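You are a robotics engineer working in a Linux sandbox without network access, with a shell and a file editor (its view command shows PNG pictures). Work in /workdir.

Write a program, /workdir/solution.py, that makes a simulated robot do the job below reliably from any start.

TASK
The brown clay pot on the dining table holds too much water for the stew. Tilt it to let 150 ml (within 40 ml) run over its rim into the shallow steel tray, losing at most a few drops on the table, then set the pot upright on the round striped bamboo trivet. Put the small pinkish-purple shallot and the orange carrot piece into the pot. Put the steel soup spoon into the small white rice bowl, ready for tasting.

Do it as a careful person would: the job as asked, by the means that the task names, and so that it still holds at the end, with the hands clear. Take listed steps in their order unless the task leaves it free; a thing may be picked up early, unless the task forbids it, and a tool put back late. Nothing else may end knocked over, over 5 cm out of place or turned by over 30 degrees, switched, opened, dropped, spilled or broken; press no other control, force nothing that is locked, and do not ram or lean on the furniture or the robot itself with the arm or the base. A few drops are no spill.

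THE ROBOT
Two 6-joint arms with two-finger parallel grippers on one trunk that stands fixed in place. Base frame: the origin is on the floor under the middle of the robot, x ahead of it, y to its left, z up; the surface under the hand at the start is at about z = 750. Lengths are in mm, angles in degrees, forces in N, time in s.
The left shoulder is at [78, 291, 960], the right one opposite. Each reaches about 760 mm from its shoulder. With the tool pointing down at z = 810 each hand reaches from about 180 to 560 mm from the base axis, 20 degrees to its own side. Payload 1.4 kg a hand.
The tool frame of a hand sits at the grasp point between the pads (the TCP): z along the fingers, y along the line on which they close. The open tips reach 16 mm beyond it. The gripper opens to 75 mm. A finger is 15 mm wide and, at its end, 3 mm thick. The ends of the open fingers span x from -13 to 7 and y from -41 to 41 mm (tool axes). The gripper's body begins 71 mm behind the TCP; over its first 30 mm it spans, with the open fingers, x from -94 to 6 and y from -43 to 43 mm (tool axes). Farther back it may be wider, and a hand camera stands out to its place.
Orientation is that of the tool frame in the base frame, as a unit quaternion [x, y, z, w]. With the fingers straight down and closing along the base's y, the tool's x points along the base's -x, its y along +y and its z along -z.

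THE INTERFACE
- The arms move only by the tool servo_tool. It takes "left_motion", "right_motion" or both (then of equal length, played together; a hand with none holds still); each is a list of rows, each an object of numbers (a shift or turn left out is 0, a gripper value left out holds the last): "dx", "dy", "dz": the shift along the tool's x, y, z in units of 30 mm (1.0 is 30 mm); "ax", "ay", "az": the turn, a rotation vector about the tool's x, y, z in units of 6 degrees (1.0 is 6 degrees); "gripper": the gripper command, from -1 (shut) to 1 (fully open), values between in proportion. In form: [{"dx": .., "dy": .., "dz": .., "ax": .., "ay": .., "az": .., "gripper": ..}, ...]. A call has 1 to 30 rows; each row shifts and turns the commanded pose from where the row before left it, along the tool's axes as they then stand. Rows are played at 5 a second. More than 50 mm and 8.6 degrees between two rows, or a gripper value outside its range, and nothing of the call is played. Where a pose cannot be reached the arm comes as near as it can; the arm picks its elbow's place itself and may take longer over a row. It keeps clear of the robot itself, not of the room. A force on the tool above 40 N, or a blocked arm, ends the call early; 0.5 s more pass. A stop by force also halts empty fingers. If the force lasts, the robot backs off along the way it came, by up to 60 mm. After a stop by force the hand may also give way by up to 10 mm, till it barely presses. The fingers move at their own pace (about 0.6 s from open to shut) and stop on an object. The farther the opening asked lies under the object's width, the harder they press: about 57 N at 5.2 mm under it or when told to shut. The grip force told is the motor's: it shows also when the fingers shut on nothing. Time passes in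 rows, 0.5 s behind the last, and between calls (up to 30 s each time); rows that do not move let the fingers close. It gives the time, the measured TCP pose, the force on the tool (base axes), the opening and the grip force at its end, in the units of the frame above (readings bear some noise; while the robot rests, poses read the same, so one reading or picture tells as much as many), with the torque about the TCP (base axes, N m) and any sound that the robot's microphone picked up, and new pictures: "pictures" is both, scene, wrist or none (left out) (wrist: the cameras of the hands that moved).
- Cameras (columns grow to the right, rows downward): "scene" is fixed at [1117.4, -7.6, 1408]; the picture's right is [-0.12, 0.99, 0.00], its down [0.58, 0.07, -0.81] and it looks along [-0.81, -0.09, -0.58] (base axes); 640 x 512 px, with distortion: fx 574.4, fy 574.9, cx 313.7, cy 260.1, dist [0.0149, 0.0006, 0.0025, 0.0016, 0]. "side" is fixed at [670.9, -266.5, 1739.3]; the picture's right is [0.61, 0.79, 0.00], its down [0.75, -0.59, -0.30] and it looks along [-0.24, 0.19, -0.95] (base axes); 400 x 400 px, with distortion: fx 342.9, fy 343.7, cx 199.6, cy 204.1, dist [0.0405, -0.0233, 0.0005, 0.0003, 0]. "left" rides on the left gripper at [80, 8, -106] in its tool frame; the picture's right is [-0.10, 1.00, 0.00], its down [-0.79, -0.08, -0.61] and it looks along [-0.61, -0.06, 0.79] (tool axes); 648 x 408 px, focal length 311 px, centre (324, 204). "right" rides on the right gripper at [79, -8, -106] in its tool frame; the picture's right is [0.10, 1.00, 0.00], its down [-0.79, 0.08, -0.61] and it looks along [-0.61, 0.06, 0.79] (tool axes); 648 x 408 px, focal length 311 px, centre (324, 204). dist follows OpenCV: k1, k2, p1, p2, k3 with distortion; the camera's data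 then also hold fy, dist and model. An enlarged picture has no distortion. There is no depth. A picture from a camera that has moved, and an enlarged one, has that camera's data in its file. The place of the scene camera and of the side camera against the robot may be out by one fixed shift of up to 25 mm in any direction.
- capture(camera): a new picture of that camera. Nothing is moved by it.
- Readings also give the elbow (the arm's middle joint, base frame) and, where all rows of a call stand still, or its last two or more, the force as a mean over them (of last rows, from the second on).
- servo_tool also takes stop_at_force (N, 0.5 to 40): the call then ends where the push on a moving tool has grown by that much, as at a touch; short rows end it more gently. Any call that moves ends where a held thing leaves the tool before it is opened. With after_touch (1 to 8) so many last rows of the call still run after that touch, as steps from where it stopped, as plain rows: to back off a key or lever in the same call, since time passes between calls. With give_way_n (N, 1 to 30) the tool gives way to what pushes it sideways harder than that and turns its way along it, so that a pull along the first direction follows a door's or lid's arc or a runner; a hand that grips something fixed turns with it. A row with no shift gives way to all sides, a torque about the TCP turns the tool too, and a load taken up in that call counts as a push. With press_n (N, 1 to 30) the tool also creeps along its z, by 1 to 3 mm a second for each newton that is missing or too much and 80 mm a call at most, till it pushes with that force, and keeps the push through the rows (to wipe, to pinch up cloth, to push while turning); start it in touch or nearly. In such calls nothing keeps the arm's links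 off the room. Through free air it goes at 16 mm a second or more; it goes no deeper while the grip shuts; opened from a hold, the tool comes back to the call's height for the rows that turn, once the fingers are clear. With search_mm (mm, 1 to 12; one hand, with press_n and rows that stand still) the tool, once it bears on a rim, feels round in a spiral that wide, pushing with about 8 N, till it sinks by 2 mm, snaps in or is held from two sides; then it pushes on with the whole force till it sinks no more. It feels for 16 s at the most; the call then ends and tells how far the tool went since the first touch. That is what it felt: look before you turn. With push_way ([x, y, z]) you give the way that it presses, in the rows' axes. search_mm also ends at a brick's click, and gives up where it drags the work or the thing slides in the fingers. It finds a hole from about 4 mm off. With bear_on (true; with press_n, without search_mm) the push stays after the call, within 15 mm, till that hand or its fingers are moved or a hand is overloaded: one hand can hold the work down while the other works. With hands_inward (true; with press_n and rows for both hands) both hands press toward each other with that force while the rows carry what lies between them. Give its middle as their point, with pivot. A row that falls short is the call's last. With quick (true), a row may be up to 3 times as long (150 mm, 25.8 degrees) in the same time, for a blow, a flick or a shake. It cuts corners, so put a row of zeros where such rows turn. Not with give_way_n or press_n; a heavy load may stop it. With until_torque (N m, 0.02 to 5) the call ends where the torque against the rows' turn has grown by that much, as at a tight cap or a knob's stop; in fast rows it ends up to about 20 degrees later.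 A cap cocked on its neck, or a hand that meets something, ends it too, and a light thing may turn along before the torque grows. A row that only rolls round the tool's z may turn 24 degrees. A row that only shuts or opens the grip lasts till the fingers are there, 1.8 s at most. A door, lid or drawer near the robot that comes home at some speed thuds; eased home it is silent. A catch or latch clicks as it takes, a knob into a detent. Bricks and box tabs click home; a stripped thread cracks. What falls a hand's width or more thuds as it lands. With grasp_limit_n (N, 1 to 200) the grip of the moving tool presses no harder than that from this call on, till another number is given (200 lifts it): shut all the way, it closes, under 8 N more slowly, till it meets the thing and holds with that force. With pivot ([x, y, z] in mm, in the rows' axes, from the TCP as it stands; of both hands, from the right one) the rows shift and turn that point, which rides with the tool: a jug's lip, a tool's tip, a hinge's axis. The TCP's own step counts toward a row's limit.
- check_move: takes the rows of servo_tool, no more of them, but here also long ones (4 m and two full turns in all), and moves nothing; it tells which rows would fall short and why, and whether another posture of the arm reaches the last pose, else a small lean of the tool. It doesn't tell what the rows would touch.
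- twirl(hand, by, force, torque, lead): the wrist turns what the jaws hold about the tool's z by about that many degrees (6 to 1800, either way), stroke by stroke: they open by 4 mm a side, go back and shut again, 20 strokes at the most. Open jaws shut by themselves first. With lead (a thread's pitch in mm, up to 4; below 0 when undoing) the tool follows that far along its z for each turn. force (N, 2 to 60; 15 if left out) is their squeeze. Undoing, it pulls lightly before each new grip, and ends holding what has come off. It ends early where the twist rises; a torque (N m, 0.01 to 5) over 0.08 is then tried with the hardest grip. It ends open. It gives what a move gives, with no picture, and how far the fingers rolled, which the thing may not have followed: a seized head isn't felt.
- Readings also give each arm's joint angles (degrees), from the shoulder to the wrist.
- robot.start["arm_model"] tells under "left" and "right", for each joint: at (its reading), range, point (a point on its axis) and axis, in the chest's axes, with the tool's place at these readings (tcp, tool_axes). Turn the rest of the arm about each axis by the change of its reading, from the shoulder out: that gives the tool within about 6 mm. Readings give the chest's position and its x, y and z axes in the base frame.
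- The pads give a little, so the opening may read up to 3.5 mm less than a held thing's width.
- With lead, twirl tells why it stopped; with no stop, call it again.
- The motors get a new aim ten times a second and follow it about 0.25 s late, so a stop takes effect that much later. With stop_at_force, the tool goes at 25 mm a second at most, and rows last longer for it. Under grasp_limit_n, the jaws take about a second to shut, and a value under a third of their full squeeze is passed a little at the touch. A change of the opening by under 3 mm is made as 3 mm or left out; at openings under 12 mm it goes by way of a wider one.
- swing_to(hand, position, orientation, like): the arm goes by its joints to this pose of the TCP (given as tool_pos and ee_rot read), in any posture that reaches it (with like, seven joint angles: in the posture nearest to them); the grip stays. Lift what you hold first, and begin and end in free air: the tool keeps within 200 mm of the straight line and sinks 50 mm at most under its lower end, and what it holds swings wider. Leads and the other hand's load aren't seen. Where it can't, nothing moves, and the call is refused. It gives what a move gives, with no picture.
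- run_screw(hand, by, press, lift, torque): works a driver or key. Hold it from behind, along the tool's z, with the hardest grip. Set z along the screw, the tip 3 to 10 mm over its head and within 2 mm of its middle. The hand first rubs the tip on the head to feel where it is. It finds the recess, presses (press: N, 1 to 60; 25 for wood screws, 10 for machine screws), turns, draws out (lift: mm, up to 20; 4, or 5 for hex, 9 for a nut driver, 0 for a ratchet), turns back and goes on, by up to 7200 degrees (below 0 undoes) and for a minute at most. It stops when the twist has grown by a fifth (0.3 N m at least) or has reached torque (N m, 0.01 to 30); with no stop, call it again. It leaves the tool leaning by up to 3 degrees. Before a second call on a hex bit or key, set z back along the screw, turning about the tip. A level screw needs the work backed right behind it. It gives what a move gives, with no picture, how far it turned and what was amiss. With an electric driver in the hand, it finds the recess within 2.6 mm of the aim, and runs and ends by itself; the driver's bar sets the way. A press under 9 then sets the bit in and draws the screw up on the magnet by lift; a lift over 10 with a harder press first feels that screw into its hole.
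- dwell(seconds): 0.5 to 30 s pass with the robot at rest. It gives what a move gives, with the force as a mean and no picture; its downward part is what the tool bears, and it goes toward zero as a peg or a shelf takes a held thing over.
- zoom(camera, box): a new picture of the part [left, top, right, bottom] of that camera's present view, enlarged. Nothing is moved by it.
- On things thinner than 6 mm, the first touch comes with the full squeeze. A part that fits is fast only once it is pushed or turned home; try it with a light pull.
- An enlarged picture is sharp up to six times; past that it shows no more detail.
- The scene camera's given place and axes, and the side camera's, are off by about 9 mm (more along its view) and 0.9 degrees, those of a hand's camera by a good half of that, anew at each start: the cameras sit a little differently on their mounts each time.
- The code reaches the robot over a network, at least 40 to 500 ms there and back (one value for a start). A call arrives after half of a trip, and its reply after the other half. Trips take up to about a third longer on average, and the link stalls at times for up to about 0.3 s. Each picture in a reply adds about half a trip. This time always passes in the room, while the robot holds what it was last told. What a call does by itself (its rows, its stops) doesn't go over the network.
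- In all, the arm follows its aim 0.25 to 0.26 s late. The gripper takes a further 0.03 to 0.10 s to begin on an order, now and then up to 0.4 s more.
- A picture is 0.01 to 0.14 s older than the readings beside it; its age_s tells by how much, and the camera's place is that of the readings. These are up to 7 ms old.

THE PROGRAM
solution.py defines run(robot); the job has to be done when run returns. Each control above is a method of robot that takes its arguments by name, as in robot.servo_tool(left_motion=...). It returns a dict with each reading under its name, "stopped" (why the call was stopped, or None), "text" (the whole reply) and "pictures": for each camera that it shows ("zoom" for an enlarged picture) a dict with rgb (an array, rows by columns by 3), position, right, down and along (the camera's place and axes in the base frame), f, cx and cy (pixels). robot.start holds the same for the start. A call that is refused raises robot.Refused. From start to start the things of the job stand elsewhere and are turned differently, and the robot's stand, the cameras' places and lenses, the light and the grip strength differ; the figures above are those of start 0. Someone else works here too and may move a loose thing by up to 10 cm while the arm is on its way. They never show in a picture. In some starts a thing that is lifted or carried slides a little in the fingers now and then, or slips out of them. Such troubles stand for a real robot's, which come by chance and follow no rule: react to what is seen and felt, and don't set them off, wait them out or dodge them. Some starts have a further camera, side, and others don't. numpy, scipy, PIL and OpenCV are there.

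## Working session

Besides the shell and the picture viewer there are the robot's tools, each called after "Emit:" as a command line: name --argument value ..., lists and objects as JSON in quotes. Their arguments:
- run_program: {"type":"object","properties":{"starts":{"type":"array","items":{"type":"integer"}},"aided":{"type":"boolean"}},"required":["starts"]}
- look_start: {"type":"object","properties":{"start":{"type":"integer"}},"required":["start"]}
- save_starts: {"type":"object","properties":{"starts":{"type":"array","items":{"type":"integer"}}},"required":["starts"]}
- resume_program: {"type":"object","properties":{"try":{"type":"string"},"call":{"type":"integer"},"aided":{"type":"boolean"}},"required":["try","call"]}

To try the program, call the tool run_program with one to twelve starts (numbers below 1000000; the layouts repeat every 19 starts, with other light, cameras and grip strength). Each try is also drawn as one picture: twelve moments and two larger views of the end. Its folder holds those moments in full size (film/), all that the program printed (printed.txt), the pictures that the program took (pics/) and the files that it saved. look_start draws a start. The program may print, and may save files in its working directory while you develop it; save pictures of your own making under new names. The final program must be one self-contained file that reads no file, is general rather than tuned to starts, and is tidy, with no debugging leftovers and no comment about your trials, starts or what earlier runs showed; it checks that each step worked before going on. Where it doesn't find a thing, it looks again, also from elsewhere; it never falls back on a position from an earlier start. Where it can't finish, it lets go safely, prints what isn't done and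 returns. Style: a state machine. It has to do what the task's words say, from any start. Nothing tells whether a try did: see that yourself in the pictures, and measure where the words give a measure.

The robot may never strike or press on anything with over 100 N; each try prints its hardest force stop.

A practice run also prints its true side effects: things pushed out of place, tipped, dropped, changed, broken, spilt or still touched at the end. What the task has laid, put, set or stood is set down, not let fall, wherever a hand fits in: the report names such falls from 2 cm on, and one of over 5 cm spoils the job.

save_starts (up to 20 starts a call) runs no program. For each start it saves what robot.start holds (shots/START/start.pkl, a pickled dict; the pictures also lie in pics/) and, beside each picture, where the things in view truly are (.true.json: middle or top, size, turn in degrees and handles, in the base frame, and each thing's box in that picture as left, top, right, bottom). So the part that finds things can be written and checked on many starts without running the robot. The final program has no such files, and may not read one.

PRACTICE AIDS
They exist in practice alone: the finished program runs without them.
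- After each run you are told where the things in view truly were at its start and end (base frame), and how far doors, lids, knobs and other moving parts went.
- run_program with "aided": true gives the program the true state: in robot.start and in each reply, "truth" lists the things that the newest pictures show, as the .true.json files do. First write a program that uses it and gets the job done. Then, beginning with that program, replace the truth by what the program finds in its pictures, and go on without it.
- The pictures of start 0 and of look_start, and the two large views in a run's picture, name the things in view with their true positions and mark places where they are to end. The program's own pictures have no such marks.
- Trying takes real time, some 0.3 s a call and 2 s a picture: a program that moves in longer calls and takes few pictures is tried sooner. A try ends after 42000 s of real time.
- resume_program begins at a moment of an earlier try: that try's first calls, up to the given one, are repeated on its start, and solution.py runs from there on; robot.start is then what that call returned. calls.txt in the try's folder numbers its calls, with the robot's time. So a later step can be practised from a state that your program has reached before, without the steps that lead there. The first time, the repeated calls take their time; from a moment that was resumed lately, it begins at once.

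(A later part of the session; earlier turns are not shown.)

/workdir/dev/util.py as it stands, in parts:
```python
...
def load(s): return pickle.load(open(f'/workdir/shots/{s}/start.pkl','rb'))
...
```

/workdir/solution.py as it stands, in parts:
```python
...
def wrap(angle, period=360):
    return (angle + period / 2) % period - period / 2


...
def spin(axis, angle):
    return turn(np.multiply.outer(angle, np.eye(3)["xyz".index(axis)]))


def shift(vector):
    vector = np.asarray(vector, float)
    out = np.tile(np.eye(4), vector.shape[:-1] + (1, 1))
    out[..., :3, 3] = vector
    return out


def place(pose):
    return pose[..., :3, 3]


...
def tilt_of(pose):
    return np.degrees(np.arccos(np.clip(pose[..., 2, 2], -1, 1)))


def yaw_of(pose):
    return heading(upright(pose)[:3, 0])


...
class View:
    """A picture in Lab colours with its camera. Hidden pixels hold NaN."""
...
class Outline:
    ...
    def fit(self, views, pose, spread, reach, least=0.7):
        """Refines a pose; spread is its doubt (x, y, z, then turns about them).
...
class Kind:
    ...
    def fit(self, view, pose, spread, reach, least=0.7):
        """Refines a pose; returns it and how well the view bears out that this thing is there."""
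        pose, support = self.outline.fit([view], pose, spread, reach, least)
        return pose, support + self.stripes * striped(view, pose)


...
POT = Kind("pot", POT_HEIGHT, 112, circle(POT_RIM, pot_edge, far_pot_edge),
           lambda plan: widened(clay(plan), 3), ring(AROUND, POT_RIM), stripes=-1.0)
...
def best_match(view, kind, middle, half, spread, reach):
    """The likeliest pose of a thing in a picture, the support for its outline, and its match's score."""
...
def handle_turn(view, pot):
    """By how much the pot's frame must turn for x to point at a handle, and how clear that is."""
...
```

View /workdir/dev/t611.png

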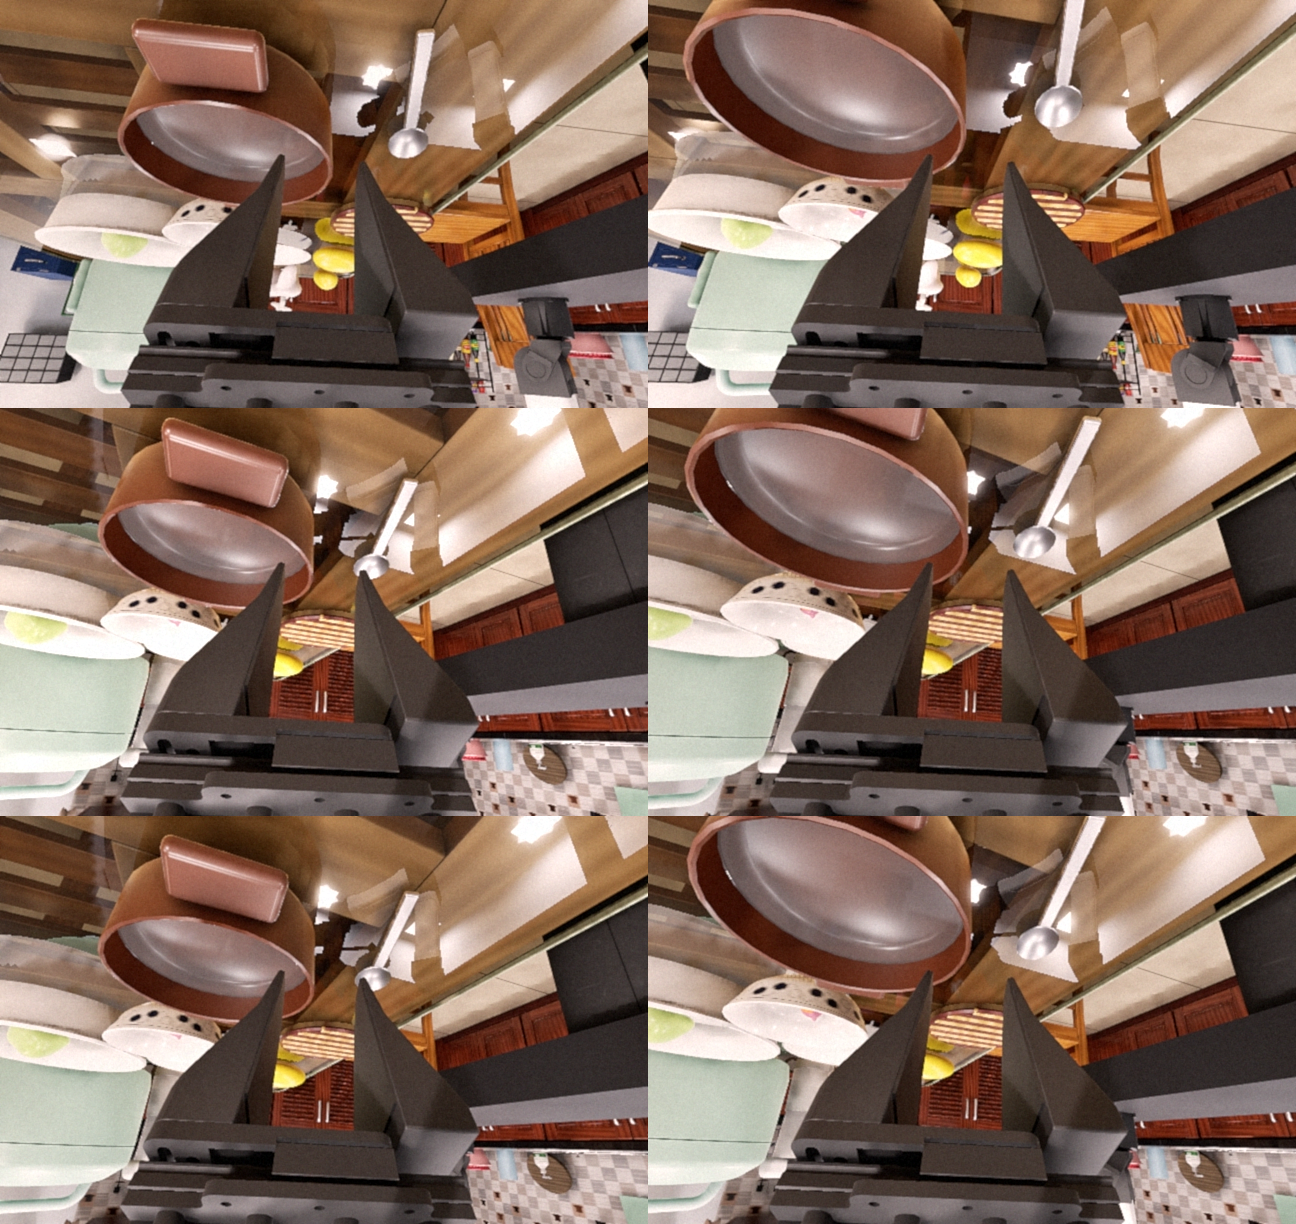

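```bash
cd /workdir && grep -n "^def \|^class " solution.py | head -150; sed -n "$(grep -n '^def handle_turn' solution.py | cut -d: -f1),+32p" solution.py; cat dev/util.py | head -80
```

```text
27:def unit(v):
32:def wrap(angle, period=360):
36:def heading(v):
40:def ring(angle, radius=1.0, z=0.0):
45:def turn(vector):
55:def spin(axis, angle):
59:def shift(vector):
66:def place(pose):
70:def attitude(pose):
74:def turn_of(pose):
78:def inverse(pose):
82:def carry(pose, points):
86:def spread_out(poses, body):
91:def swing(a, b):
98:def tilt_of(pose):
102:def yaw_of(pose):
106:def upright(pose):
110:def raised(pose, height):
114:def blend(a, b, share):
121:def apart(a, b):
125:def span(a, b):
130:def slide(a, b):
135:def eased(count):
154:def shoulder(side):
158:def chain(side, joints):
171:def tool_at(side, joints):
175:def joints_for(side, pose):
194:def off_shelf(points):
199:def leeway(side, joints):
205:def sag(side, joints, weight, point):
214:def pointing_down(yaw, lean=0.0, sway=0.0):
224:class View:
272:def ramp(value, low, high):
277:def hue_of(lab):
281:def chroma_of(lab):
285:def saturation_of(lab):
289:def slid(profiles, steps):
295:def contrast(a, b, half=8.0):
300:def consensus(evidence, offsets, slopes, spread, slack, draws=1500):
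343:class Outline:
400:def on_both_fingers(points, width):
405:def finger_edge(profiles, step, _):
412:def finger_outline(width):
423:def mount_error(picture, hand, width):
442:def clay(lab):
446:def neutral(lab):
450:def white(lab):
454:def steel(lab):
458:def maroon(lab):
462:def straw(lab):
466:def widened(plan, size):
470:def step_across(profiles, step, pixel):
476:def pot_edge(profiles, step, _):
484:def far_pot_edge(profiles, step, pixel):
495:def bounded(tint, inset):
504:def circle(radius, evidence, far_evidence=None):
509:def tray_outline():
522:def spoon_outline():
533:def patch(xs, ys):
537:def striped(view, pose):
544:class Kind:
577:def edge_plans(plan, bins=12):
588:def likely_poses(view, kind, middle, half, count=3):
616:def best_match(view, kind, middle, half, spread, reach):
636:def handle_turn(view, pot):
655:def orange(lab):
659:def pink(lab):
664:class Food:
707:def pot_columns(size=3.0):
720:def depths(level, up):
725:def volume_under(level, up=UP):
729:def level_for(volume, up=UP):
733:def water_middle(volume, up):
742:def brim_tilt(volume):
747:def volumes_left(volume, tilts):
757:def pour_tilts(start, volume, keep):
765:def waterline(view, pot):
787:def water_seen(view, pot, up=UP):
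797:def surface_seen(view, pot, volume, up):
830:class Trouble(Exception):
834:def eased_off(sags, lifting=True):
840:def steps_for(poses, pace, turn_pace):
846:class Arm:
1009:class FixedCamera:
1066:def finger_body(width):
1073:def without(things, *kinds):
1077:def beside(kind, local):
1088:def clearance(poses, body, things):
1098:def room_in_bowl(poses, body, bowl):
1105:def merit(margin, ample):
1114:def backed(grip):
1120:def reach_merit(arm, grips, rise=0.0):
1125:def strain_merit(arm, pots, grip, weight):
1133:def rim_grip(hand, lean):
1144:def pouring(tray, direction, lip, tilt):
1152:def pour_merits(arm, grip, lip, things):
1162:def standing(spot, base):
1166:def on_trivet(trivet):
1172:def stand_merits(arm, pots, grip, things):
1181:def plan_pot_grip(arms, things, to_pour):
1204:def plan_carry(arm, start, goal, grip, things):
1232:def free_spots(near):
1238:def plan_pot_rest(arm, taker, grip, things, near):
1253:def downward(point, pad, yaws=YAWS, leans=LEANS, sways=(0,)):
1259:def plan_vantage(arm, spot, distance, things):
1267:def food_opening(food):
1274:def plan_food_grip(arm, food, items, things):
1293:def plan_food_drop(arm, food, items, things):
1314:def spoon_take_merits(arm, spoons, grip, things):
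1325:def spoon_in_bowl(bowl, yaws, lie=SCOOP_DOWN):
1330:def plan_spoon_lay(arm, grip, things):
1341:def plan_spoon_grip(arms, things):
1354:def plan_spoon_rest(arm, taker, grip, things, near):
1390:def losses(before, after):
1395:class Job:
2100:def run(robot):
def handle_turn(view, pot):
    """By how much the pot's frame must turn for x to point at a handle, and how clear that is."""
    turns = np.arange(0, 360, 3.0)

    def colours(xs, ys):
        points = np.einsum("tij,pj->tpi", spin("z", turns)[:, :3, :3], patch(xs, ys))
        return view.colours(carry(raised(pot, -HANDLE_DROP), points))

    out, across = np.linspace(HANDLE_NEAR + 10, HANDLE_FAR - 5, 4), np.linspace(-20, 20, 6)
    top = colours(out, across)
    tint = (ramp(top[..., 1], 3, 9) * ramp(hue_of(top), 60, 48)).mean(1)
    end = contrast(colours([HANDLE_FAR - 5], across), colours([HANDLE_FAR + 5], across)).mean(1)
    sides = [contrast(colours(out, [s * (HANDLE_HALF - 5)]), colours(out, [s * (HANDLE_HALF + 6)])).mean(1)
             for s in (-1, 1)]
    score = (tint * np.cbrt(end * sides[0] * sides[1])).reshape(2, -1).mean(0)
    best = turns[np.argmax(score)]
    return best, score.max() - score[np.abs(wrap(turns[:len(score)] - best, 180)) > 35].max()


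def orange(lab):
    return (chroma_of(lab) > 41) & (np.abs(hue_of(lab) - 64) < 20) & (lab[..., 0] > 28)


def pink(lab):
    return (lab[..., 1] > 14) & (np.abs(hue_of(lab) + 2) < 22)


@dataclass(frozen=True, eq=False)
class Food:
    name: str
    length: float
    width: float
    tint: Callable
import pickle, json, numpy as np, cv2, glob, os
def load(s): return pickle.load(open(f'/workdir/shots/{s}/start.pkl','rb'))
def truth(s):
    T={}
    for f in glob.glob(f'/workdir/shots/{s}/pics/*.true.json'):
        for t in json.load(open(f))['things']: T[t['name']]=t
    return T
def montage(ims, cols, path, scale=1.0, labels=None):
    ims=[np.ascontiguousarray(i) for i in ims]
    if scale!=1: ims=[cv2.resize(i,None,fx=scale,fy=scale,interpolation=cv2.INTER_AREA if scale<1 else cv2.INTER_CUBIC) for i in ims]
    h=max(i.shape[0] for i in ims); w=max(i.shape[1] for i in ims)
    rows=(len(ims)+cols-1)//cols
    M=np.zeros((rows*h,cols*w,3),np.uint8)
    for k,i in enumerate(ims):
        if i.ndim==2: i=np.dstack([i]*3)
        r,c=divmod(k,cols); M[r*h:r*h+i.shape[0],c*w:c*w+i.shape[1]]=i
        if labels is not None:
            cv2.putText(M,str(labels[k]),(c*w+4,r*h+16),cv2.FONT_HERSHEY_SIMPLEX,0.55,(0,0,0),3)
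            cv2.putText(M,str(labels[k]),(c*w+4,r*h+16),cv2.FONT_HERSHEY_SIMPLEX,0.55,(0,255,0),1)
    cv2.imwrite(path,M[:,:,::-1])
def recs(run,pat='*'):
    return [dict(pickle.load(open(f,'rb')),file=os.path.basename(f)) for f in sorted(glob.glob(f'/workdir/runs/{run}*/p[0-9]*{pat}*.pkl'))]
def pics(pat):
    P=[dict(pickle.load(open(f,'rb')),file=f[14:-4]) for f in sorted(glob.glob(f'/workdir/runs/{pat}.pkl'))]
    for p in P:
        if p['rgb'].ndim<3: p['rgb']=cv2.imdecode(p['rgb'],1)
    return P
```

View /workdir/runs/026_start611/pics/026_zoom.png

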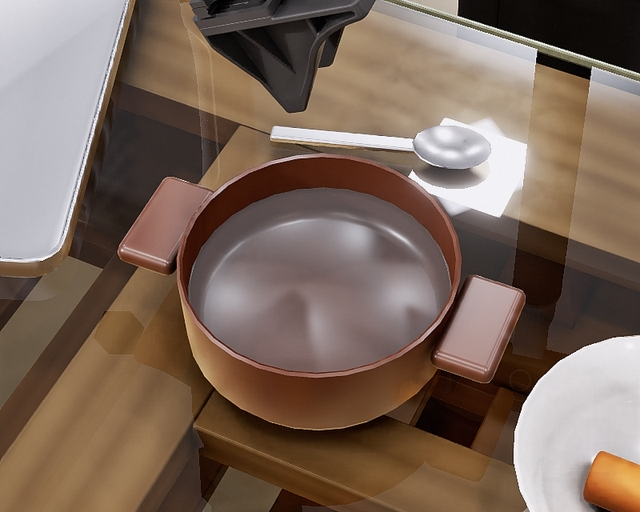

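```bash
cd /workdir && sed -n 224,270p solution.py; sed -n 544,634p solution.py; sed -n 846,1064p solution.py; cat runs/026_start611/pics/022_right.json; cat runs/026_start611/pics/026_zoom.json
```

```text
class View:
    """A picture in Lab colours with its camera. Hidden pixels hold NaN."""

    def __init__(self, picture):
        axes = np.column_stack([picture[k] for k in ("right", "down", "along")])
        self.frame = shift(picture["position"])
        self.frame[:3, :3] = Rotation.from_matrix(axes).as_matrix()
        self.focal = np.array([picture["f"], picture.get("fy", picture["f"])])
        self.centre = np.array([picture["cx"], picture["cy"]]) - 0.5
        self.distortion = picture.get("dist", np.zeros(5))
        rgb = cv2.GaussianBlur(picture["rgb"].astype(np.float32) / 255, (0, 0), 0.6)
        self.lab = cv2.cvtColor(rgb, cv2.COLOR_RGB2LAB)

    def pixel(self, points):
        local = carry(inverse(self.frame), points)
        depth = np.where(local[..., 2] > 10, local[..., 2], np.nan)
        x, y = local[..., 0] / depth, local[..., 1] / depth
        k1, k2, p1, p2, _ = self.distortion
        r2 = x * x + y * y
        gain = np.where(r2 < 4, 1 + k1 * r2 + k2 * r2 * r2, np.nan)
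        bent = np.stack([x * gain + 2 * p1 * x * y + p2 * (r2 + 2 * x * x),
                         y * gain + 2 * p2 * x * y + p1 * (r2 + 2 * y * y)], -1)
        return bent * self.focal + self.centre

    def ray(self, pixel):
        flat = (np.asarray(pixel, float) - self.centre) / self.focal
        return unit(np.insert(flat, 2, 1.0, axis=-1)) @ self.frame[:3, :3].T

    def behind(self, points):
        """Which pixels lie behind a convex body with these corners."""
        corners, mask = self.pixel(points), np.zeros(self.lab.shape[:2], np.uint8)
        corners = np.rint(corners[np.isfinite(corners).all(-1)]).astype(np.int32)
        if len(corners) > 2:
            cv2.fillConvexPoly(mask, cv2.convexHull(corners), 1)
        return mask > 0

    def hide(self, points):
        self.lab[self.behind(points)] = np.nan

    def show_only(self, points):
        self.lab[~self.behind(points)] = np.nan

    def colours(self, points):
        """The colours at a grid (rows by columns) of points in the room."""
        grid = np.nan_to_num(self.pixel(points), nan=-9).clip(-9, 9999).astype(np.float32)
        return cv2.remap(self.lab, grid, None, cv2.INTER_LINEAR, borderValue=(np.nan,) * 3)

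class Kind:
    name: str
    height: float           # of its top over the table
    radius: float           # of the circle that holds it
    outline: Outline
    tint: Callable          # how well each place of a plan view has its colour
    tinted: np.ndarray      # points that show that colour
    period: float = 0.0     # the turn after which it looks the same; 0 if round
    grain: float = 3.0      # mm a pixel in the plan view
    stripes: float = 0.0    # how much stripes on its top speak for it

    def fit(self, view, pose, spread, reach, least=0.7):
        """Refines a pose; returns it and how well the view bears out that this thing is there."""
        pose, support = self.outline.fit([view], pose, spread, reach, least)
        return pose, support + self.stripes * striped(view, pose)


AROUND = np.arange(0, 360, 15.0)
POT = Kind("pot", POT_HEIGHT, 112, circle(POT_RIM, pot_edge, far_pot_edge),
           lambda plan: widened(clay(plan), 3), ring(AROUND, POT_RIM), stripes=-1.0)
BOWL = Kind("rice bowl", BOWL_HEIGHT, 73, circle(BOWL_RIM, bounded(white, 1.5)),
            white, ring(AROUND, 58))
TRIVET = Kind("trivet", TRIVET_HEIGHT - 2, 84, circle(TRIVET_RIM, bounded(maroon, 1.5)),
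              lambda plan: widened(maroon(plan), 7) * widened(straw(plan), 9),
              np.vstack([ring(AROUND, 62), ring(AROUND[::3], 30)]), stripes=0.22)
TRAY = Kind("tray", TRAY_HEIGHT, 152, tray_outline(), steel,
            patch(np.linspace(-100, 100, 6), np.linspace(-60, 60, 4)), 180)
SPOON = Kind("spoon", 10.0, 70, spoon_outline(), lambda plan: widened(neutral(plan), 2),
             np.vstack([patch(np.linspace(-58, 14, 9), [0]), patch((32, 44, 56), (-8, 0, 8))]),
             360, 2.0)
SPOON_EDGES = Outline(SPOON.outline.points, SPOON.outline.normals, step_across)      # against the white bowl


def edge_plans(plan, bins=12):
    """For each of some directions, how clearly an edge faces that way near each place."""
    seen = np.isfinite(plan[..., 0])
    lab = np.nan_to_num(plan) * np.float32([1, 1.5, 1.5])
    slope = (cv2.Scharr(lab, -1, 1, 0) + 1j * cv2.Scharr(lab, -1, 0, 1)) / 32
    doubled = (slope ** 2).sum(-1) * ndimage.binary_erosion(seen, np.ones((3, 3)))
    size = np.sqrt(np.abs(doubled))
    facing = [np.cos(np.angle(doubled) - 2 * np.pi * k / bins).clip(0) ** 3 for k in range(bins)]
    return [cv2.blur(widened(f * size / (size + 4), 3), (3, 3)) for f in facing], seen


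def likely_poses(view, kind, middle, half, count=3):
    """Where a thing's outline and colour best match a plan view at the height of middle."""
    margin = int(kind.radius / kind.grain) + 2
    xs, ys = (middle[k] + kind.grain * np.arange(-int(half[k] / kind.grain) - margin,
                                                 int(half[k] / kind.grain) + margin + 1) for k in (0, 1))
    plan = view.colours(np.stack(np.broadcast_arrays(xs, ys[:, None], middle[2]), -1))
    edges, seen = edge_plans(plan)
    edges = [np.where(seen, e, np.float32(0.15)) for e in edges]
    tint = np.where(seen, kind.tint(plan), 0.4).astype(np.float32)

    def mean_over(plans, points):
        cells = margin + np.rint(points[:, :2] / kind.grain).astype(int)
        rows, columns = len(ys) - 2 * margin, len(xs) - 2 * margin
        return sum(p[y:y + rows, x:x + columns] for p, (x, y) in zip(plans, cells)) / len(cells)

    yaws, scores = np.arange(0, kind.period or 1, 5.0), []
    for yaw in yaws:
        turned = spin("z", yaw)
        bins = np.rint(heading(carry(turned, kind.outline.normals[::2])) / 180 * len(edges)).astype(int)
        scores.append(mean_over([edges[b % len(edges)] for b in bins], carry(turned, kind.outline.points[::2]))
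                      * mean_over(itertools.repeat(tint), carry(turned, kind.tinted)))
    best, which = np.max(scores, 0), np.argmax(scores, 0)
    peaks = np.argwhere(best == widened(best, 2 * int(15 / kind.grain) + 1))
    peaks = peaks[np.argsort(-best[tuple(peaks.T)])[:count]]
    return [(shift([xs[x + margin], ys[y + margin], middle[2]]) @ spin("z", yaws[which[y, x]]),
             best[y, x]) for y, x in peaks]


def best_match(view, kind, middle, half, spread, reach):
    """The likeliest pose of a thing in a picture, the support for its outline, and its match's score."""
    best = None, 0.0, 0.0
    for rise in (0.0, spread[2], -spread[2]):
        for rough, score in likely_poses(view, kind, middle + rise * UP, half):
            if score > max(best[1] * best[2], 0.1):
                pose, support = kind.fit(view, rough, spread, reach)
                best = max(best, (pose, support, score), key=lambda match: match[1] * match[2])
        if best[1] > 0.85:
            break
    return best


# ----------------------------------------------------------------------------
# The pot's handles and the pieces of food, which are found by their colours.
# ----------------------------------------------------------------------------

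HANDLE_NEAR, HANDLE_FAR, HANDLE_HALF, HANDLE_DROP = 77.0, 107.0, 28.0, 10.0

class Arm:
    def __init__(self, robot, side):
        self.robot, self.side = robot, side
        self.take_in(robot.start)
        self.aim = self.read
        self.trim = np.zeros(6)
        self.load = NO_LOAD
        self.error, self.doubt = np.zeros(9), np.diag(ERROR_SPREAD ** 2)
        picture = robot.start["pictures"][side]
        self.eye = mount_error(picture, self.read, self.width) @ inverse(self.read) @ View(picture).frame

    def take_in(self, reply):
        self.read = shift(reply[self.side + "_tool_pos"])
        self.read[:3, :3] = Rotation.from_quat(reply[self.side + "_ee_rot"]).as_matrix()
        self.joints = joints_for(self.side, self.read)
        self.width, self.posture = reply[self.side + "_width"], reply[self.side + "_joint angles"]

    def drift(self, error):
        nominal = place(tool_at(self.side, [NOMINAL_JOINTS, NOMINAL_JOINTS + error[:6]]))
        return shift(error[6:] + nominal[0] - nominal[1])

    def hand_with(self, error):
        return self.drift(error) @ tool_at(self.side, self.joints + error[:6])

    @property
    def hand(self):
        return self.hand_with(self.error)

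    def readings_for(self, poses):
        return joints_for(self.side, inverse(self.drift(self.error)) @ poses) - self.error[:6]

    def leeway(self, poses):
        return leeway(self.side, self.readings_for(poses))

    def effort(self, poses):
        return np.abs(self.readings_for(poses) - self.joints).max(-1)

    def unsettle(self, amount):
        self.doubt = self.doubt + amount * np.diag(ERROR_WANDER ** 2)

    def align(self, pose, normal, height, vague=1.2):
        """Learns from a thing's true normal and its height (to vague mm); pose is where it seems to be.

        Returns the thing's pose as it seems afterwards.
        """
        relative = inverse(self.hand) @ pose

        def misfit(error):
            seen = self.hand_with(error) @ relative
            return np.r_[np.degrees(seen[:2, 2] - normal[:2]), seen[2, 3] - height]

        now = misfit(self.error)
        slopes = np.column_stack([(misfit(self.error + nudge) - now) * 100 for nudge in np.eye(9) / 100])
        expected = np.linalg.inv(slopes @ self.doubt @ slopes.T + np.diag([0.35, 0.35, vague]) ** 2)
        if now @ expected @ now < 40:
            gain = self.doubt @ slopes.T @ expected
            self.error = self.error - gain @ now
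            self.doubt = self.doubt - gain @ slopes @ self.doubt
        else:
            self.unsettle(3.0)
        return self.hand @ relative

    def view(self):
        """A new picture from the hand's camera, with the fingers blanked."""
        view, hand = View(self.robot.capture(camera=self.side)["pictures"][self.side]), self.hand
        view.frame = hand @ self.eye
        for body in (*on_both_fingers(FINGER_HULL, self.width), PALM_HULL):
            view.hide(carry(hand, body))
        return view

    def play(self, rows, **options):
        for first in range(0, len(rows), CALL_ROWS):
            reply = self.robot.servo_tool(**{self.side + "_motion": rows[first:first + CALL_ROWS]}, **options)
            self.take_in(reply)
            if reply["stopped"]:
                self.load = self.load if self.width > SHUT else NO_LOAD
                self.rebase()
                raise Trouble(f"the {self.side} arm was stopped: {reply['stopped']}")

    def rebase(self):
        """After a move that fell short, commands the arm to stay where it is."""
        joints = np.clip(self.joints + eased_off(sag(self.side, self.joints, *self.load)), JOINT_LOW, JOINT_HIGH)
        self.aim, self.trim = tool_at(self.side, joints), np.zeros(6)
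        orientation = Rotation.from_matrix(self.aim[:3, :3]).as_quat()
        with contextlib.suppress(self.robot.Refused):
            self.take_in(self.robot.swing_to(hand=self.side, position=place(self.aim).tolist(),
                                             orientation=orientation.tolist(), like=list(self.posture)))

    def follow(self, poses, loads=None, opening=None, touching=False):
        """Takes the hand through poses, a row each, leading by what friction and load cost."""
        wanted = self.readings_for(np.asarray(poses))
        loads = loads or [self.load] * len(wanted)
        sags = sag(self.side, wanted, *map(np.array, zip(*loads)))
        lead = joints_for(self.side, self.aim) - self.joints + sag(self.side, self.joints, *self.load)
        steps, leads = np.diff(wanted, axis=0, prepend=[self.joints]), []
        for step in steps:
            lead = np.clip(lead + 3 * step, self.trim - FRICTION, self.trim + FRICTION)
            leads.append(lead)
        rows, aims = [], list(tool_at(self.side, wanted - sags + leads))
        if apart(aims[-1], tool_at(self.side, wanted[-1]))[0] > EASY_GAP:
            lifting = (lead - self.trim) * sags[-1] < 0
            aims.append(tool_at(self.side, wanted[-1] + self.trim + eased_off(sags[-1], lifting)))
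        for aim in aims:
            distance, angle = apart(self.aim, aim)
            parts = int(max(distance / 49, angle / 8.4)) + 1
            for part in blend(self.aim, aim, np.arange(1, parts + 1) / parts):
                change, self.aim = inverse(self.aim) @ part, part
                rows.append(dict(zip(("dx", "dy", "dz", "ax", "ay", "az"),
                                     np.r_[place(change) / 30, turn_of(change) / 6].tolist())))
        if opening is not None:
            rows[0]["gripper"] = 2 * opening / FULL_OPENING - 1
        self.load = loads[-1]
        self.unsettle(min(np.abs(steps.sum(0)).max() / 40, 1.5) + 0.05)
        self.play(rows)
        short = wanted[-1] - self.joints
        if np.any(np.greater(apart(poses[-1], self.hand), (35, 9) if touching else (22, 4.5))):
            self.rebase()
            raise Trouble(f"the {self.side} hand did not get where it was sent")
        if not touching:
            self.trim = np.clip(self.trim + np.clip(0.6 * short, -0.6, 0.6), -2.5, 2.5)

    def line(self, goal, pace=25.0, **options):
        start = self.hand
        self.follow(blend(start, goal, eased(steps_for([start, goal], pace, 6.0))), **options)

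    def approach(self, goal, way, pace=25.0):
        """Comes early onto the line that leads to the goal in that direction, and goes on along it."""
        start = self.hand
        in_line = shift(way * (way @ (place(start) - place(goal)))) @ goal
        share = eased(steps_for([start, goal], pace, 6.0) + int(apart(start, in_line)[0] / 5))
        self.follow(blend(in_line, goal, share) @ inverse(in_line) @ blend(start, in_line, np.minimum(3.5 * share, 1)))

    def travel(self, goal, **options):
        """Goes to a pose by way of the joints, in an arch that clears the things on the table."""
        if self.leeway(goal) < 0:
            raise Trouble(f"the {self.side} hand cannot reach that far")
        start = self.hand
        first, last = joints_for(self.side, np.array([start, goal]))
        arch = np.clip(880 - min(start[2, 3], goal[2, 3]), 0, apart(start, goal)[0] / 4)

        def way(share):
            poses = tool_at(self.side, first + share[:, None] * (last - first))
            poses[:, 2, 3] = start[2, 3] + share * (goal - start)[2, 3] + arch * np.sin(np.pi * share)
            return poses

        self.follow(way(eased(steps_for(way(np.linspace(0, 1, 9)), 48.0, 8.0))), **options)

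    def lower(self, depth):
        """Sinks by that many mm, or till the hand or its load touches something."""
        step = dict(zip(("dx", "dy", "dz"), (-self.aim[2, :3] * depth / CALL_ROWS / 30).tolist()))
        self.take_in(self.robot.servo_tool(**{self.side + "_motion": [step] * CALL_ROWS}, stop_at_force=12))
        self.rebase()

    def park(self):
        goal = tool_at(self.side, PARKED_JOINTS)
        if apart(self.hand, goal)[0] > 60:
            self.travel(goal)

    def grip(self, *openings, force=None):
        options = {} if force is None else {"grasp_limit_n": force}
        self.play([{"gripper": 2 * opening / FULL_OPENING - 1} for opening in openings], **options)


class FixedCamera:
    """A camera in the room. Its given place is corrected from what it sees."""

    def __init__(self, robot, name):
        self.robot, self.name = robot, name
        self.given = View(robot.start["pictures"][name])
        self.correction = np.eye(4)
        self.levelled = False

    def corrected(self, picture):
        view = View(picture)
        view.frame = self.correction @ view.frame
        return view

    def view(self):
        return self.corrected(self.robot.capture(camera=self.name)["pictures"][self.name])

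    def close_up(self, point, radius):
        """An enlarged picture around a point; None if the point is out of view."""
        point = carry(inverse(self.correction), point)
        middle, size = self.given.pixel(point), np.array(self.given.lab.shape[1::-1])
        if not (np.all(middle > 0) and np.all(middle < size)):
            return None
        half = radius * self.given.focal[0] / np.linalg.norm(point - place(self.given.frame))
        box = np.r_[np.maximum(middle - half, 0), np.minimum(middle + half, size)].astype(int).tolist()
        return self.corrected(self.robot.zoom(camera=self.name, box=box)["pictures"]["zoom"])

    def move(self, change):
        self.correction = change @ self.correction

    def level_by(self, seen, known):
        """Learns from a thing that stands upright at a known place."""
        self.move(shift(known) @ swing(seen[:3, 2], UP) @ shift(-place(seen)))
        self.levelled = True


# ----------------------------------------------------------------------------
# Choosing grips and ways. Each plan rates many candidates and takes the best.
# ----------------------------------------------------------------------------

YAWS, LEANS = np.arange(0, 360, 10.0), (-16, -8, 0, 8, 15, 22, 30)
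STAND_OFF, STAND_OVER = 85.0, 72.0      # how far behind and over a grip the hand stops to look
FULL_POT, POURED_POT = 9.5, 8.0         # N, roughly
CARRY_HEIGHT = 33.0         # of the pot's foot over the table
TRAY_FLOOR, POUR_GAP = TABLE + 2.0, 4.0
RIM_GRIP_DEPTH, RIM_OPENING = 17.0, 34.0
PINCHED_RADIUS = 70.0       # from the pads to the middle of the pot whose wall they pinch

# Bodies are rows of x, y, z and radius.
HAND_BODY = np.array([[80, 0, -106, 30], [45, 0, -125, 25], [-10, 35, -75, 18], [-10, -35, -75, 18],
                      [-78, 35, -75, 18], [-78, -35, -75, 18], [-44, 0, -170, 45]], float)
POT_BODY = np.c_[np.vstack([ring(AROUND, POT_OUTSIDE - POT_FOOT, POT_FOOT - POT_HEIGHT),
                            ring(AROUND, POT_OUTSIDE - POT_FOOT, -POT_FOOT),
                            patch((-98, 98), (-20, 0, 20)) - 14 * UP]), np.full(2 * len(AROUND) + 6, POT_FOOT)]
BOWL_INSIDE = np.array([[0, -50], [32, -50], [42, -44], [52, -33], [61, -18], [70, 0], [74, 0]], float)

{"position": [485.1, -175.3, 917.7], "right": [-0.9895, -0.136, -0.0497], "down": [-0.0967, 0.3648, 0.9261], "along": [-0.1078, 0.9211, -0.3741], "f": 310.7, "cx": 324.0, "cy": 204.0, "age_s": 0.048}{"position": [1040.5, 267.2, 1517.8], "right": [-0.4068, 0.9135, 0.0], "down": [0.616, 0.2743, -0.7385], "along": [-0.6746, -0.3004, -0.6743], "f": 1678.1, "cx": 411.1, "cy": 22.0, "age_s": 0.072}
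```

```bash
cd /workdir && cat > dev/t611.py <<'EOF'
import sys, json, numpy as np
sys.path.insert(0,'/workdir')
from PIL import Image
import solution as S
def pic(n,run='026_start611'):
    p=json.load(open(f'/workdir/runs/{run}/pics/{n}.json')); p['rgb']=np.array(Image.open(f'/workdir/runs/{run}/pics/{n}.png').convert('RGB')); return p
true=S.shift([529,37,S.TABLE+S.POT_HEIGHT])@S.spin('z',0)
for n in ['005_zoom','007_zoom','009_zoom','026_zoom','032_zoom','038_zoom']:
    v=S.View(pic(n))
    pose,sup=S.POT.fit(v,true,[15,15,15,1.5,1.5,0],30,least=0.55)
    t,c=S.handle_turn(v,pose)
    print(n,S.place(pose).round(0),round(sup,2),'yaw',round(S.wrap(S.yaw_of(pose)+t,180),1),'clear',round(c,2))
for n in ['022_right','024_right','028_right','030_right','034_right','036_right','040_right','042_right']:
    v=S.View(pic(n))
    pose,sup,sc=S.best_match(v,S.POT,S.place(true),(120,120),[15,15,15,4,4,0],16)
    t,c=S.handle_turn(v,pose)
    print(n,S.place(pose).round(0),'tilt',round(S.tilt_of(pose),1),round(sup,2),round(sc,2),'yaw',round(S.wrap(S.yaw_of(pose)+t,180),1),'clear',round(c,2),'cam',S.place(v.frame))
EOF
python3 dev/t611.py; sed -n 1760,2101p solution.py
```

```text
005_zoom [521.  21. 807.] 0.2 yaw 57.0 clear 0.14
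007_zoom [524.  20. 814.] 1.0 yaw -87.0 clear 0.65
009_zoom [523.  21. 806.] 0.2 yaw 60.0 clear 0.05
026_zoom [527.  21. 804.] 0.22 yaw 39.0 clear 0.03
032_zoom [525.  22. 808.] 0.22 yaw 63.0 clear 0.1
038_zoom [521.  20. 800.] 0.22 yaw 45.0 clear 0.06
022_right [530.  40. 809.] tilt 0.8 0.91 0.69 yaw -90.0 clear 0.19 cam [ 485.1 -175.3  917.7]
024_right [530.  40. 809.] tilt 1.0 0.95 0.78 yaw 33.0 clear 0.03 cam [ 468.4 -128.6  919.8]
028_right [532.  38. 808.] tilt 0.9 0.91 0.72 yaw -87.0 clear 0.36 cam [ 527.4 -187.8  921.9]
030_right [530.  40. 809.] tilt 1.0 0.95 0.76 yaw -87.0 clear 0.02 cam [ 514.2 -138.2  916.7]
034_right [532.  39. 809.] tilt 0.9 0.9 0.66 yaw -87.0 clear 0.36 cam [ 527.3 -186.9  918.8]
036_right [531.  40. 809.] tilt 1.0 0.92 0.73 yaw -87.0 clear 0.03 cam [ 513.7 -135.   922.6]
040_right [532.  38. 809.] tilt 0.9 0.92 0.69 yaw -87.0 clear 0.38 cam [ 528.7 -187.4  922. ]
042_right [531.  39. 809.] tilt 0.9 0.92 0.76 yaw 45.0 clear 0.01 cam [ 516.  -138.3  922.6]
                    return slide(expected, self.things[kind]) @ goal
            else:
                self.carry_pot(start)
                self.find(kind)
                looked_twice = True
        raise Trouble(f"the {kind.name} does not stay in its place")

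    def carry_to_tray(self):
        def goal_at():
            tray, grip = self.things[TRAY], inverse(self.hold)
            merits = (pour_merits(self.arm, grip, self.lip, self.things)
                      - 0.002 * self.arm.effort(pouring(tray, YAWS, self.lip, 0.0) @ grip))
            self.direction = YAWS[np.argmax(merits)]
            return pouring(tray, self.direction, self.lip, 0.0) if merits.max() > FEASIBLE else None

        return self.pass_pot if self.carry_over(TRAY, goal_at) is None else self.pour

    def tilt_now(self):
        return np.degrees(np.arcsin((self.arm.hand @ self.hold)[:3, 2] @ ring(self.direction)))

    def tilt_through(self, tilts, trailing=0.0):
        """Tilts the pot over the tray, ahead by what the arm trails; the first rows mend what its pose is off."""
        tray, pot = self.things[TRAY], self.arm.hand @ self.hold
        start = pouring(tray, self.direction, self.lip, self.tilt_now())
        mend = inverse(start) @ blend(pot, start, np.r_[eased(6), np.ones(len(tilts) - 6)])
        waters = volumes_left(self.full - self.poured, tilts)
        self.poured = self.full - waters[-1]
        self.move_pot(pouring(tray, self.direction, self.lip, tilts + trailing) @ mend, waters=waters, touching=True)

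    def tilt_to(self, tilt):
        """Returns the degrees by which the pot stays short of that tilt."""
        now = self.tilt_now()
        self.tilt_through(now + (tilt - now) * eased(max(8, int(abs(tilt - now) / 1.4))))
        return tilt - self.tilt_now()

    def pour(self):
        water, tray, shorts = self.full - self.poured, self.things[TRAY], []
        self.meant = WANTED_ML - self.poured
        for margin in (7.0, 3.5):
            shorts.append(self.tilt_to(brim_tilt(water) - margin))
            if not self.plumb_pot(self.check_hold()):
                self.watch_pot()
        self.confirm(TRAY)
        if span(tray, self.things[TRAY]) > 15:
            raise Trouble("the tray has been moved")
        tilts = pour_tilts(self.tilt_now(), water, water - self.meant)
        self.tilt_through(tilts, np.clip(np.mean(shorts), -1.0, 1.0))
        self.robot.dwell(seconds=2.5)
        self.tilt_to(0.0)
        return self.check_pour

    def check_pour(self):
        self.robot.dwell(seconds=1.0)
        before, self.marks = self.marks, self.watch_pot()
        seen = losses(before, self.marks)
        if len(seen) > 1 and self.poured - self.meant + max(seen) < LEAST_ML - 11:
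            self.poured += max(seen) - self.meant
            raise Trouble(f"only {self.poured:.0f} ml have been poured")
        return self.finish_step()

    def set_pot_down(self, goal):
        start = self.arm.hand @ self.hold
        self.move_pot(blend(start, raised(goal, -3), np.r_[eased(11), np.ones(4)]),
                      np.r_[np.ones(9), 1 - eased(6)], touching=True)
        self.things[POT] = goal
        self.let_go(RIM_OPENING)

    def stand_pot(self):
        def goal_at():
            pots, grip = on_trivet(self.things[TRIVET]), inverse(self.hold)
            merits = (stand_merits(self.arm, pots, grip, without(self.things, TRIVET))
                      - 0.001 * self.arm.effort(pots @ grip))
            return raised(pots[np.argmax(merits)], CARRY_HEIGHT - TRIVET_HEIGHT) if merits.max() > FEASIBLE else None

        self.glance(BOWL)
        goal = self.carry_over(TRIVET, goal_at)
        if goal is None:
            return self.pass_pot
        self.set_pot_down(raised(goal, TRIVET_HEIGHT - CARRY_HEIGHT))
        return self.check_pot

    def rest_pot(self, taker):
        self.glance(SPOON)
        goal = plan_pot_rest(self.arm, taker, inverse(self.hold), self.things, self.cleared)
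        self.carry_pot(raised(goal, CARRY_HEIGHT))
        self.set_pot_down(goal)

    def pass_pot(self):
        """Stands the pot on the table, to be taken again with a grip or a hand that reaches."""
        self.rest_pot(self.other_arm() if self.todo[0] == STAND else self.arm)
        self.passes += 1
        if self.passes > 1:
            raise Trouble("the pot had to be set down again")
        return self.next_step()

    def check_pot(self):
        view = self.sight(POT)
        pot = self.things[POT]
        self.confirm(TRIVET)
        if min(span(pot, on_trivet(self.things[TRIVET])[0]) + 8, span(pot, self.things[TRIVET])) > 19:
            raise Trouble("the pot does not stand on the middle of the trivet")
        marks = {"hand": view and water_seen(view, pot)}
        found = self.pot_from_room(pot, [8, 8, 1.5, 0.3, 0.3, 0], 16)
        if found:
            marks["scene"] = water_seen(*found)
        seen = losses(self.first_marks, marks)
        if seen and np.mean(seen) < LEAST_ML and self.todo[1:2] == [ADD_SHALLOT]:
            self.poured = np.mean(seen)
            self.todo.insert(0, POUR)
            raise Trouble(f"only {self.poured:.0f} ml have been poured")
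        print(f"About {np.mean(seen or [self.poured]):.0f} ml have been poured.")
        return self.finish_step()

    # The food ----------------------------------------------------------------

    def note_food(self, view):
        """Renews the places of the pieces of food that a view shows whole in the bowl."""
        bowl, eye = self.things[BOWL], place(view.frame)
        for food in FOODS.values():
            for pose in food.sightings(view, bowl[2, 3] + BOWL_INSIDE[0, 1])[::-1]:
                share = (bowl[2, 3] - pose[2, 3]) / (eye[2] - pose[2, 3])
                over_rim = shift(place(pose) + share * (eye - place(pose)))
                if span(pose, bowl) < BOWL_RIM - 12 and span(over_rim, bowl) < BOWL_RIM - 0.6 * food.width:
                    self.items[food] = pose

    def in_pot(self, food, view):
        """Tells whether a view shows a piece of food in the pot, where the water pales it; notes its place."""
        pot = self.things[POT]
        for level in (0.0, level_for(self.full - self.poured)):
            view.show_only(carry(pot, ring(AROUND, POT_INSIDE - 2, level)))
        poses = food.sightings(view, pot[2, 3] + POT_FLOOR, faded=0.7)
        if poses:
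            self.items[food] = poses[0]
        return bool(poses)

    def on_table(self, food, view, near, within):
        """Tells whether a view shows a piece of food on the table near a place, and notes where."""
        poses = [pose for pose in food.sightings(view, TABLE) if span(pose, near) < within
                 and all(span(pose, self.things[kind]) > 55 for kind in (POT, BOWL))]
        if poses:
            self.items[food] = min(poses, key=lambda pose: span(pose, near))
        return bool(poses)

    def look_into(self, kind):
        """A steep view from the hand into the bowl or the pot."""
        for _ in range(3):
            aimed = self.things[kind]
            if not self.visit(place(aimed) - 40 * UP, 115.0):
                break
            view = self.sight(kind)
            if view is not None and span(aimed, self.things[kind]) < 30:
                return view
        raise Trouble(f"no hand can look into the {kind.name}")

    def spot_food(self):
        food = FOODS[self.todo[0]]
        self.glance(BOWL)
        view = self.look_into(BOWL)
        self.items = {other: pose for other, pose in without(self.items, food).items()
                      if span(pose, self.things[POT]) < POT_RIM}
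        self.note_food(view)
        return self.pick_food if food in self.items else self.seek_food

    def seek_food(self):
        """Looks for a piece of food that has left the bowl: in the pot, then on the table."""
        food, bowl = FOODS[self.todo[0]], self.things[BOWL]
        if self.in_pot(food, self.look_into(POT)):
            return self.finish_step()
        self.make_way()
        for camera in self.cameras:
            if self.on_table(food, camera.view(), bowl, 450) and self.visit(place(self.items[food]), 130.0):
                if self.on_table(food, self.arm.view(), self.items[food], 60):
                    return self.pick_food
        for spot in self.vantages(place(bowl)):
            if self.on_table(food, self.arm.view(), shift(spot), 170):
                return self.pick_food
        raise Trouble(f"the {food.name} is not to be seen")

    def pick_food(self):
        food = FOODS[self.todo[0]]

        def goal_at():
            goal, worth = plan_food_grip(self.arm, food, self.items, self.things)
            if worth < FEASIBLE:
                raise Trouble(f"there is no room to grip the {food.name}")
            return goal

        def look():
            bowl = self.things[BOWL]
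            if span(self.items[food], bowl) > BOWL_RIM - 12:
                view = self.arm.view()
                return view if self.on_table(food, view, self.items[food], 120) else None
            view = self.sight(BOWL)
            if span(bowl, self.things[BOWL]) > 15:
                raise Trouble("the rice bowl has been moved")
            self.items.update({other: slide(bowl, self.things[BOWL]) @ pose for other, pose in self.items.items()
                               if span(pose, bowl) < BOWL_RIM})
            if view is not None:
                self.note_food(view)
            return view

        if plan_food_grip(self.arm, food, self.items, self.things)[1] < FEASIBLE:
            self.use(self.other_arm())
        self.descend(self.hover(goal_at, look, opening=food_opening(food))[0])
        self.close_on(food, FOOD_GRIP)
        self.arm.line(backed(self.arm.hand))
        self.check_grip()
        return self.next_step()

    def drop_food(self):
        food = self.held

        def goal_at():
            self.check_grip()
            goal, worth = plan_food_drop(self.arm, food, self.items, self.things)
            if worth < FEASIBLE:
                raise Trouble("the pot is out of reach")
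            return goal

        self.descend(self.hover(goal_at, lambda: self.sight(POT))[0])
        self.check_grip()
        self.let_go(food_opening(food))
        return self.check_food

    def check_food(self):
        food, view = FOODS[self.todo[0]], self.sight(POT)
        if not (view and self.in_pot(food, view) or self.in_pot(food, self.look_into(POT))):
            raise Trouble(f"the {food.name} is not to be seen in the pot")
        return self.finish_step()

    # The spoon ---------------------------------------------------------------

    def take_spoon(self):
        if self.spoon_yaw is not None and not self.glance(SPOON) and self.shows_spoon(self.look_into(BOWL)):
            return self.finish_step()
        self.find(SPOON)
        planned = self.things[SPOON]
        arm, skew, grip = plan_spoon_grip(self.arms, self.things)
        self.use(arm)

        def goal_at():
            if np.any(np.greater(apart(self.things[SPOON], planned), (50, 20))):
                raise Trouble("the spoon is not where it was")
            return self.things[SPOON] @ skew @ grip

        self.descend(self.hover(goal_at, lambda: self.sight(SPOON), opening=SPOON_OPENING)[0])
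        self.hold = inverse(grip)
        self.close_on(SPOON, SPOON_GRIP)
        del self.things[SPOON]
        arm.line(backed(arm.hand))
        self.check_grip()
        return self.next_step()

    def lay_spoon(self):
        grip = inverse(self.hold)
        if plan_spoon_lay(self.arm, grip, self.things)[1] < FEASIBLE:
            return self.pass_spoon

        def goal_at():
            self.check_grip()
            spoon, worth = plan_spoon_lay(self.arm, grip, self.things)
            if worth < FEASIBLE:
                raise Trouble("the rice bowl is out of reach")
            self.spoon_yaw = yaw_of(spoon)
            return spoon @ grip

        self.descend(self.hover(goal_at, lambda: self.sight(BOWL))[0])
        self.check_grip()
        self.let_go(SPOON_OPENING)
        return self.check_spoon

    def rest_spoon(self, taker):
        grip = inverse(self.hold)
        spoon = plan_spoon_rest(self.arm, taker, grip, self.things, self.cleared)
        self.arm.travel(backed(spoon @ grip))
        self.descend(spoon @ grip)
        self.things[SPOON] = spoon
        self.let_go(SPOON_OPENING)

    def pass_spoon(self):
        """Lays the spoon on the table for the other hand to take."""
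        self.rest_spoon(self.other_arm())
        self.use(self.other_arm())
        return self.next_step()

    def shows_spoon(self, view):
        """Tells whether a view shows the spoon in the bowl. Any pose but the one meant needs more proof."""
        def shown(least, yaws, lie=SCOOP_DOWN):
            return any(SPOON_EDGES.fit([view], spoon, [6, 6, 4, 4, 4, 8], 14, least=0.5)[1] > least
                       for spoon in spoon_in_bowl(self.things[BOWL], yaws, lie))

        return view is not None and (shown(0.64, self.spoon_yaw + np.array([0, -15, 15, -30, 30]))
                                     or shown(0.8, YAWS[::2]) or shown(0.8, YAWS[::2], HANDLE_DOWN))

    def check_spoon(self):
        if not (self.shows_spoon(self.sight(BOWL)) or self.shows_spoon(self.look_into(BOWL))):
            raise Trouble("the spoon is not to be seen in the rice bowl")
        return self.finish_step()

    # Endings -----------------------------------------------------------------

    def recover(self):
        if self.held is not None:
            self.arm.grip(0)
            self.check_grip()
            if self.held is POT:
                return self.level_pot
        else:
            self.withdraw()
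        return self.next_step()

    def review(self):
        """Clears the hands away and sees that the pot still stands on the trivet."""
        self.make_way()
        if self.glance(POT) and span(self.things[POT], self.things[TRIVET]) > 35:
            self.todo.append(STAND)
            raise Trouble("the pot has left the trivet")
        return None

    def give_up(self):
        if self.held is POT:
            self.rest_pot(self.arm)
        elif self.held is SPOON:
            self.rest_spoon(self.arm)
        elif self.held is not None:
            self.visit(self.cleared * [1, 1, 0] + UP * TABLE, 110.0)
        return self.put_down_here

    def put_down_here(self):
        """Lowers what is still held until it stands, lets go and clears the hands away."""
        arm = self.arm
        if self.held is not None:
            bottom = (arm.hand @ self.hold)[2, 3] - POT_HEIGHT if self.held is POT else arm.hand[2, 3] - 22
            arm.lower(bottom - TABLE)
            self.let_go(arm.width + 20)
        self.withdraw()
        self.make_way()
        return None


def run(robot):
    Job(robot).run()
```

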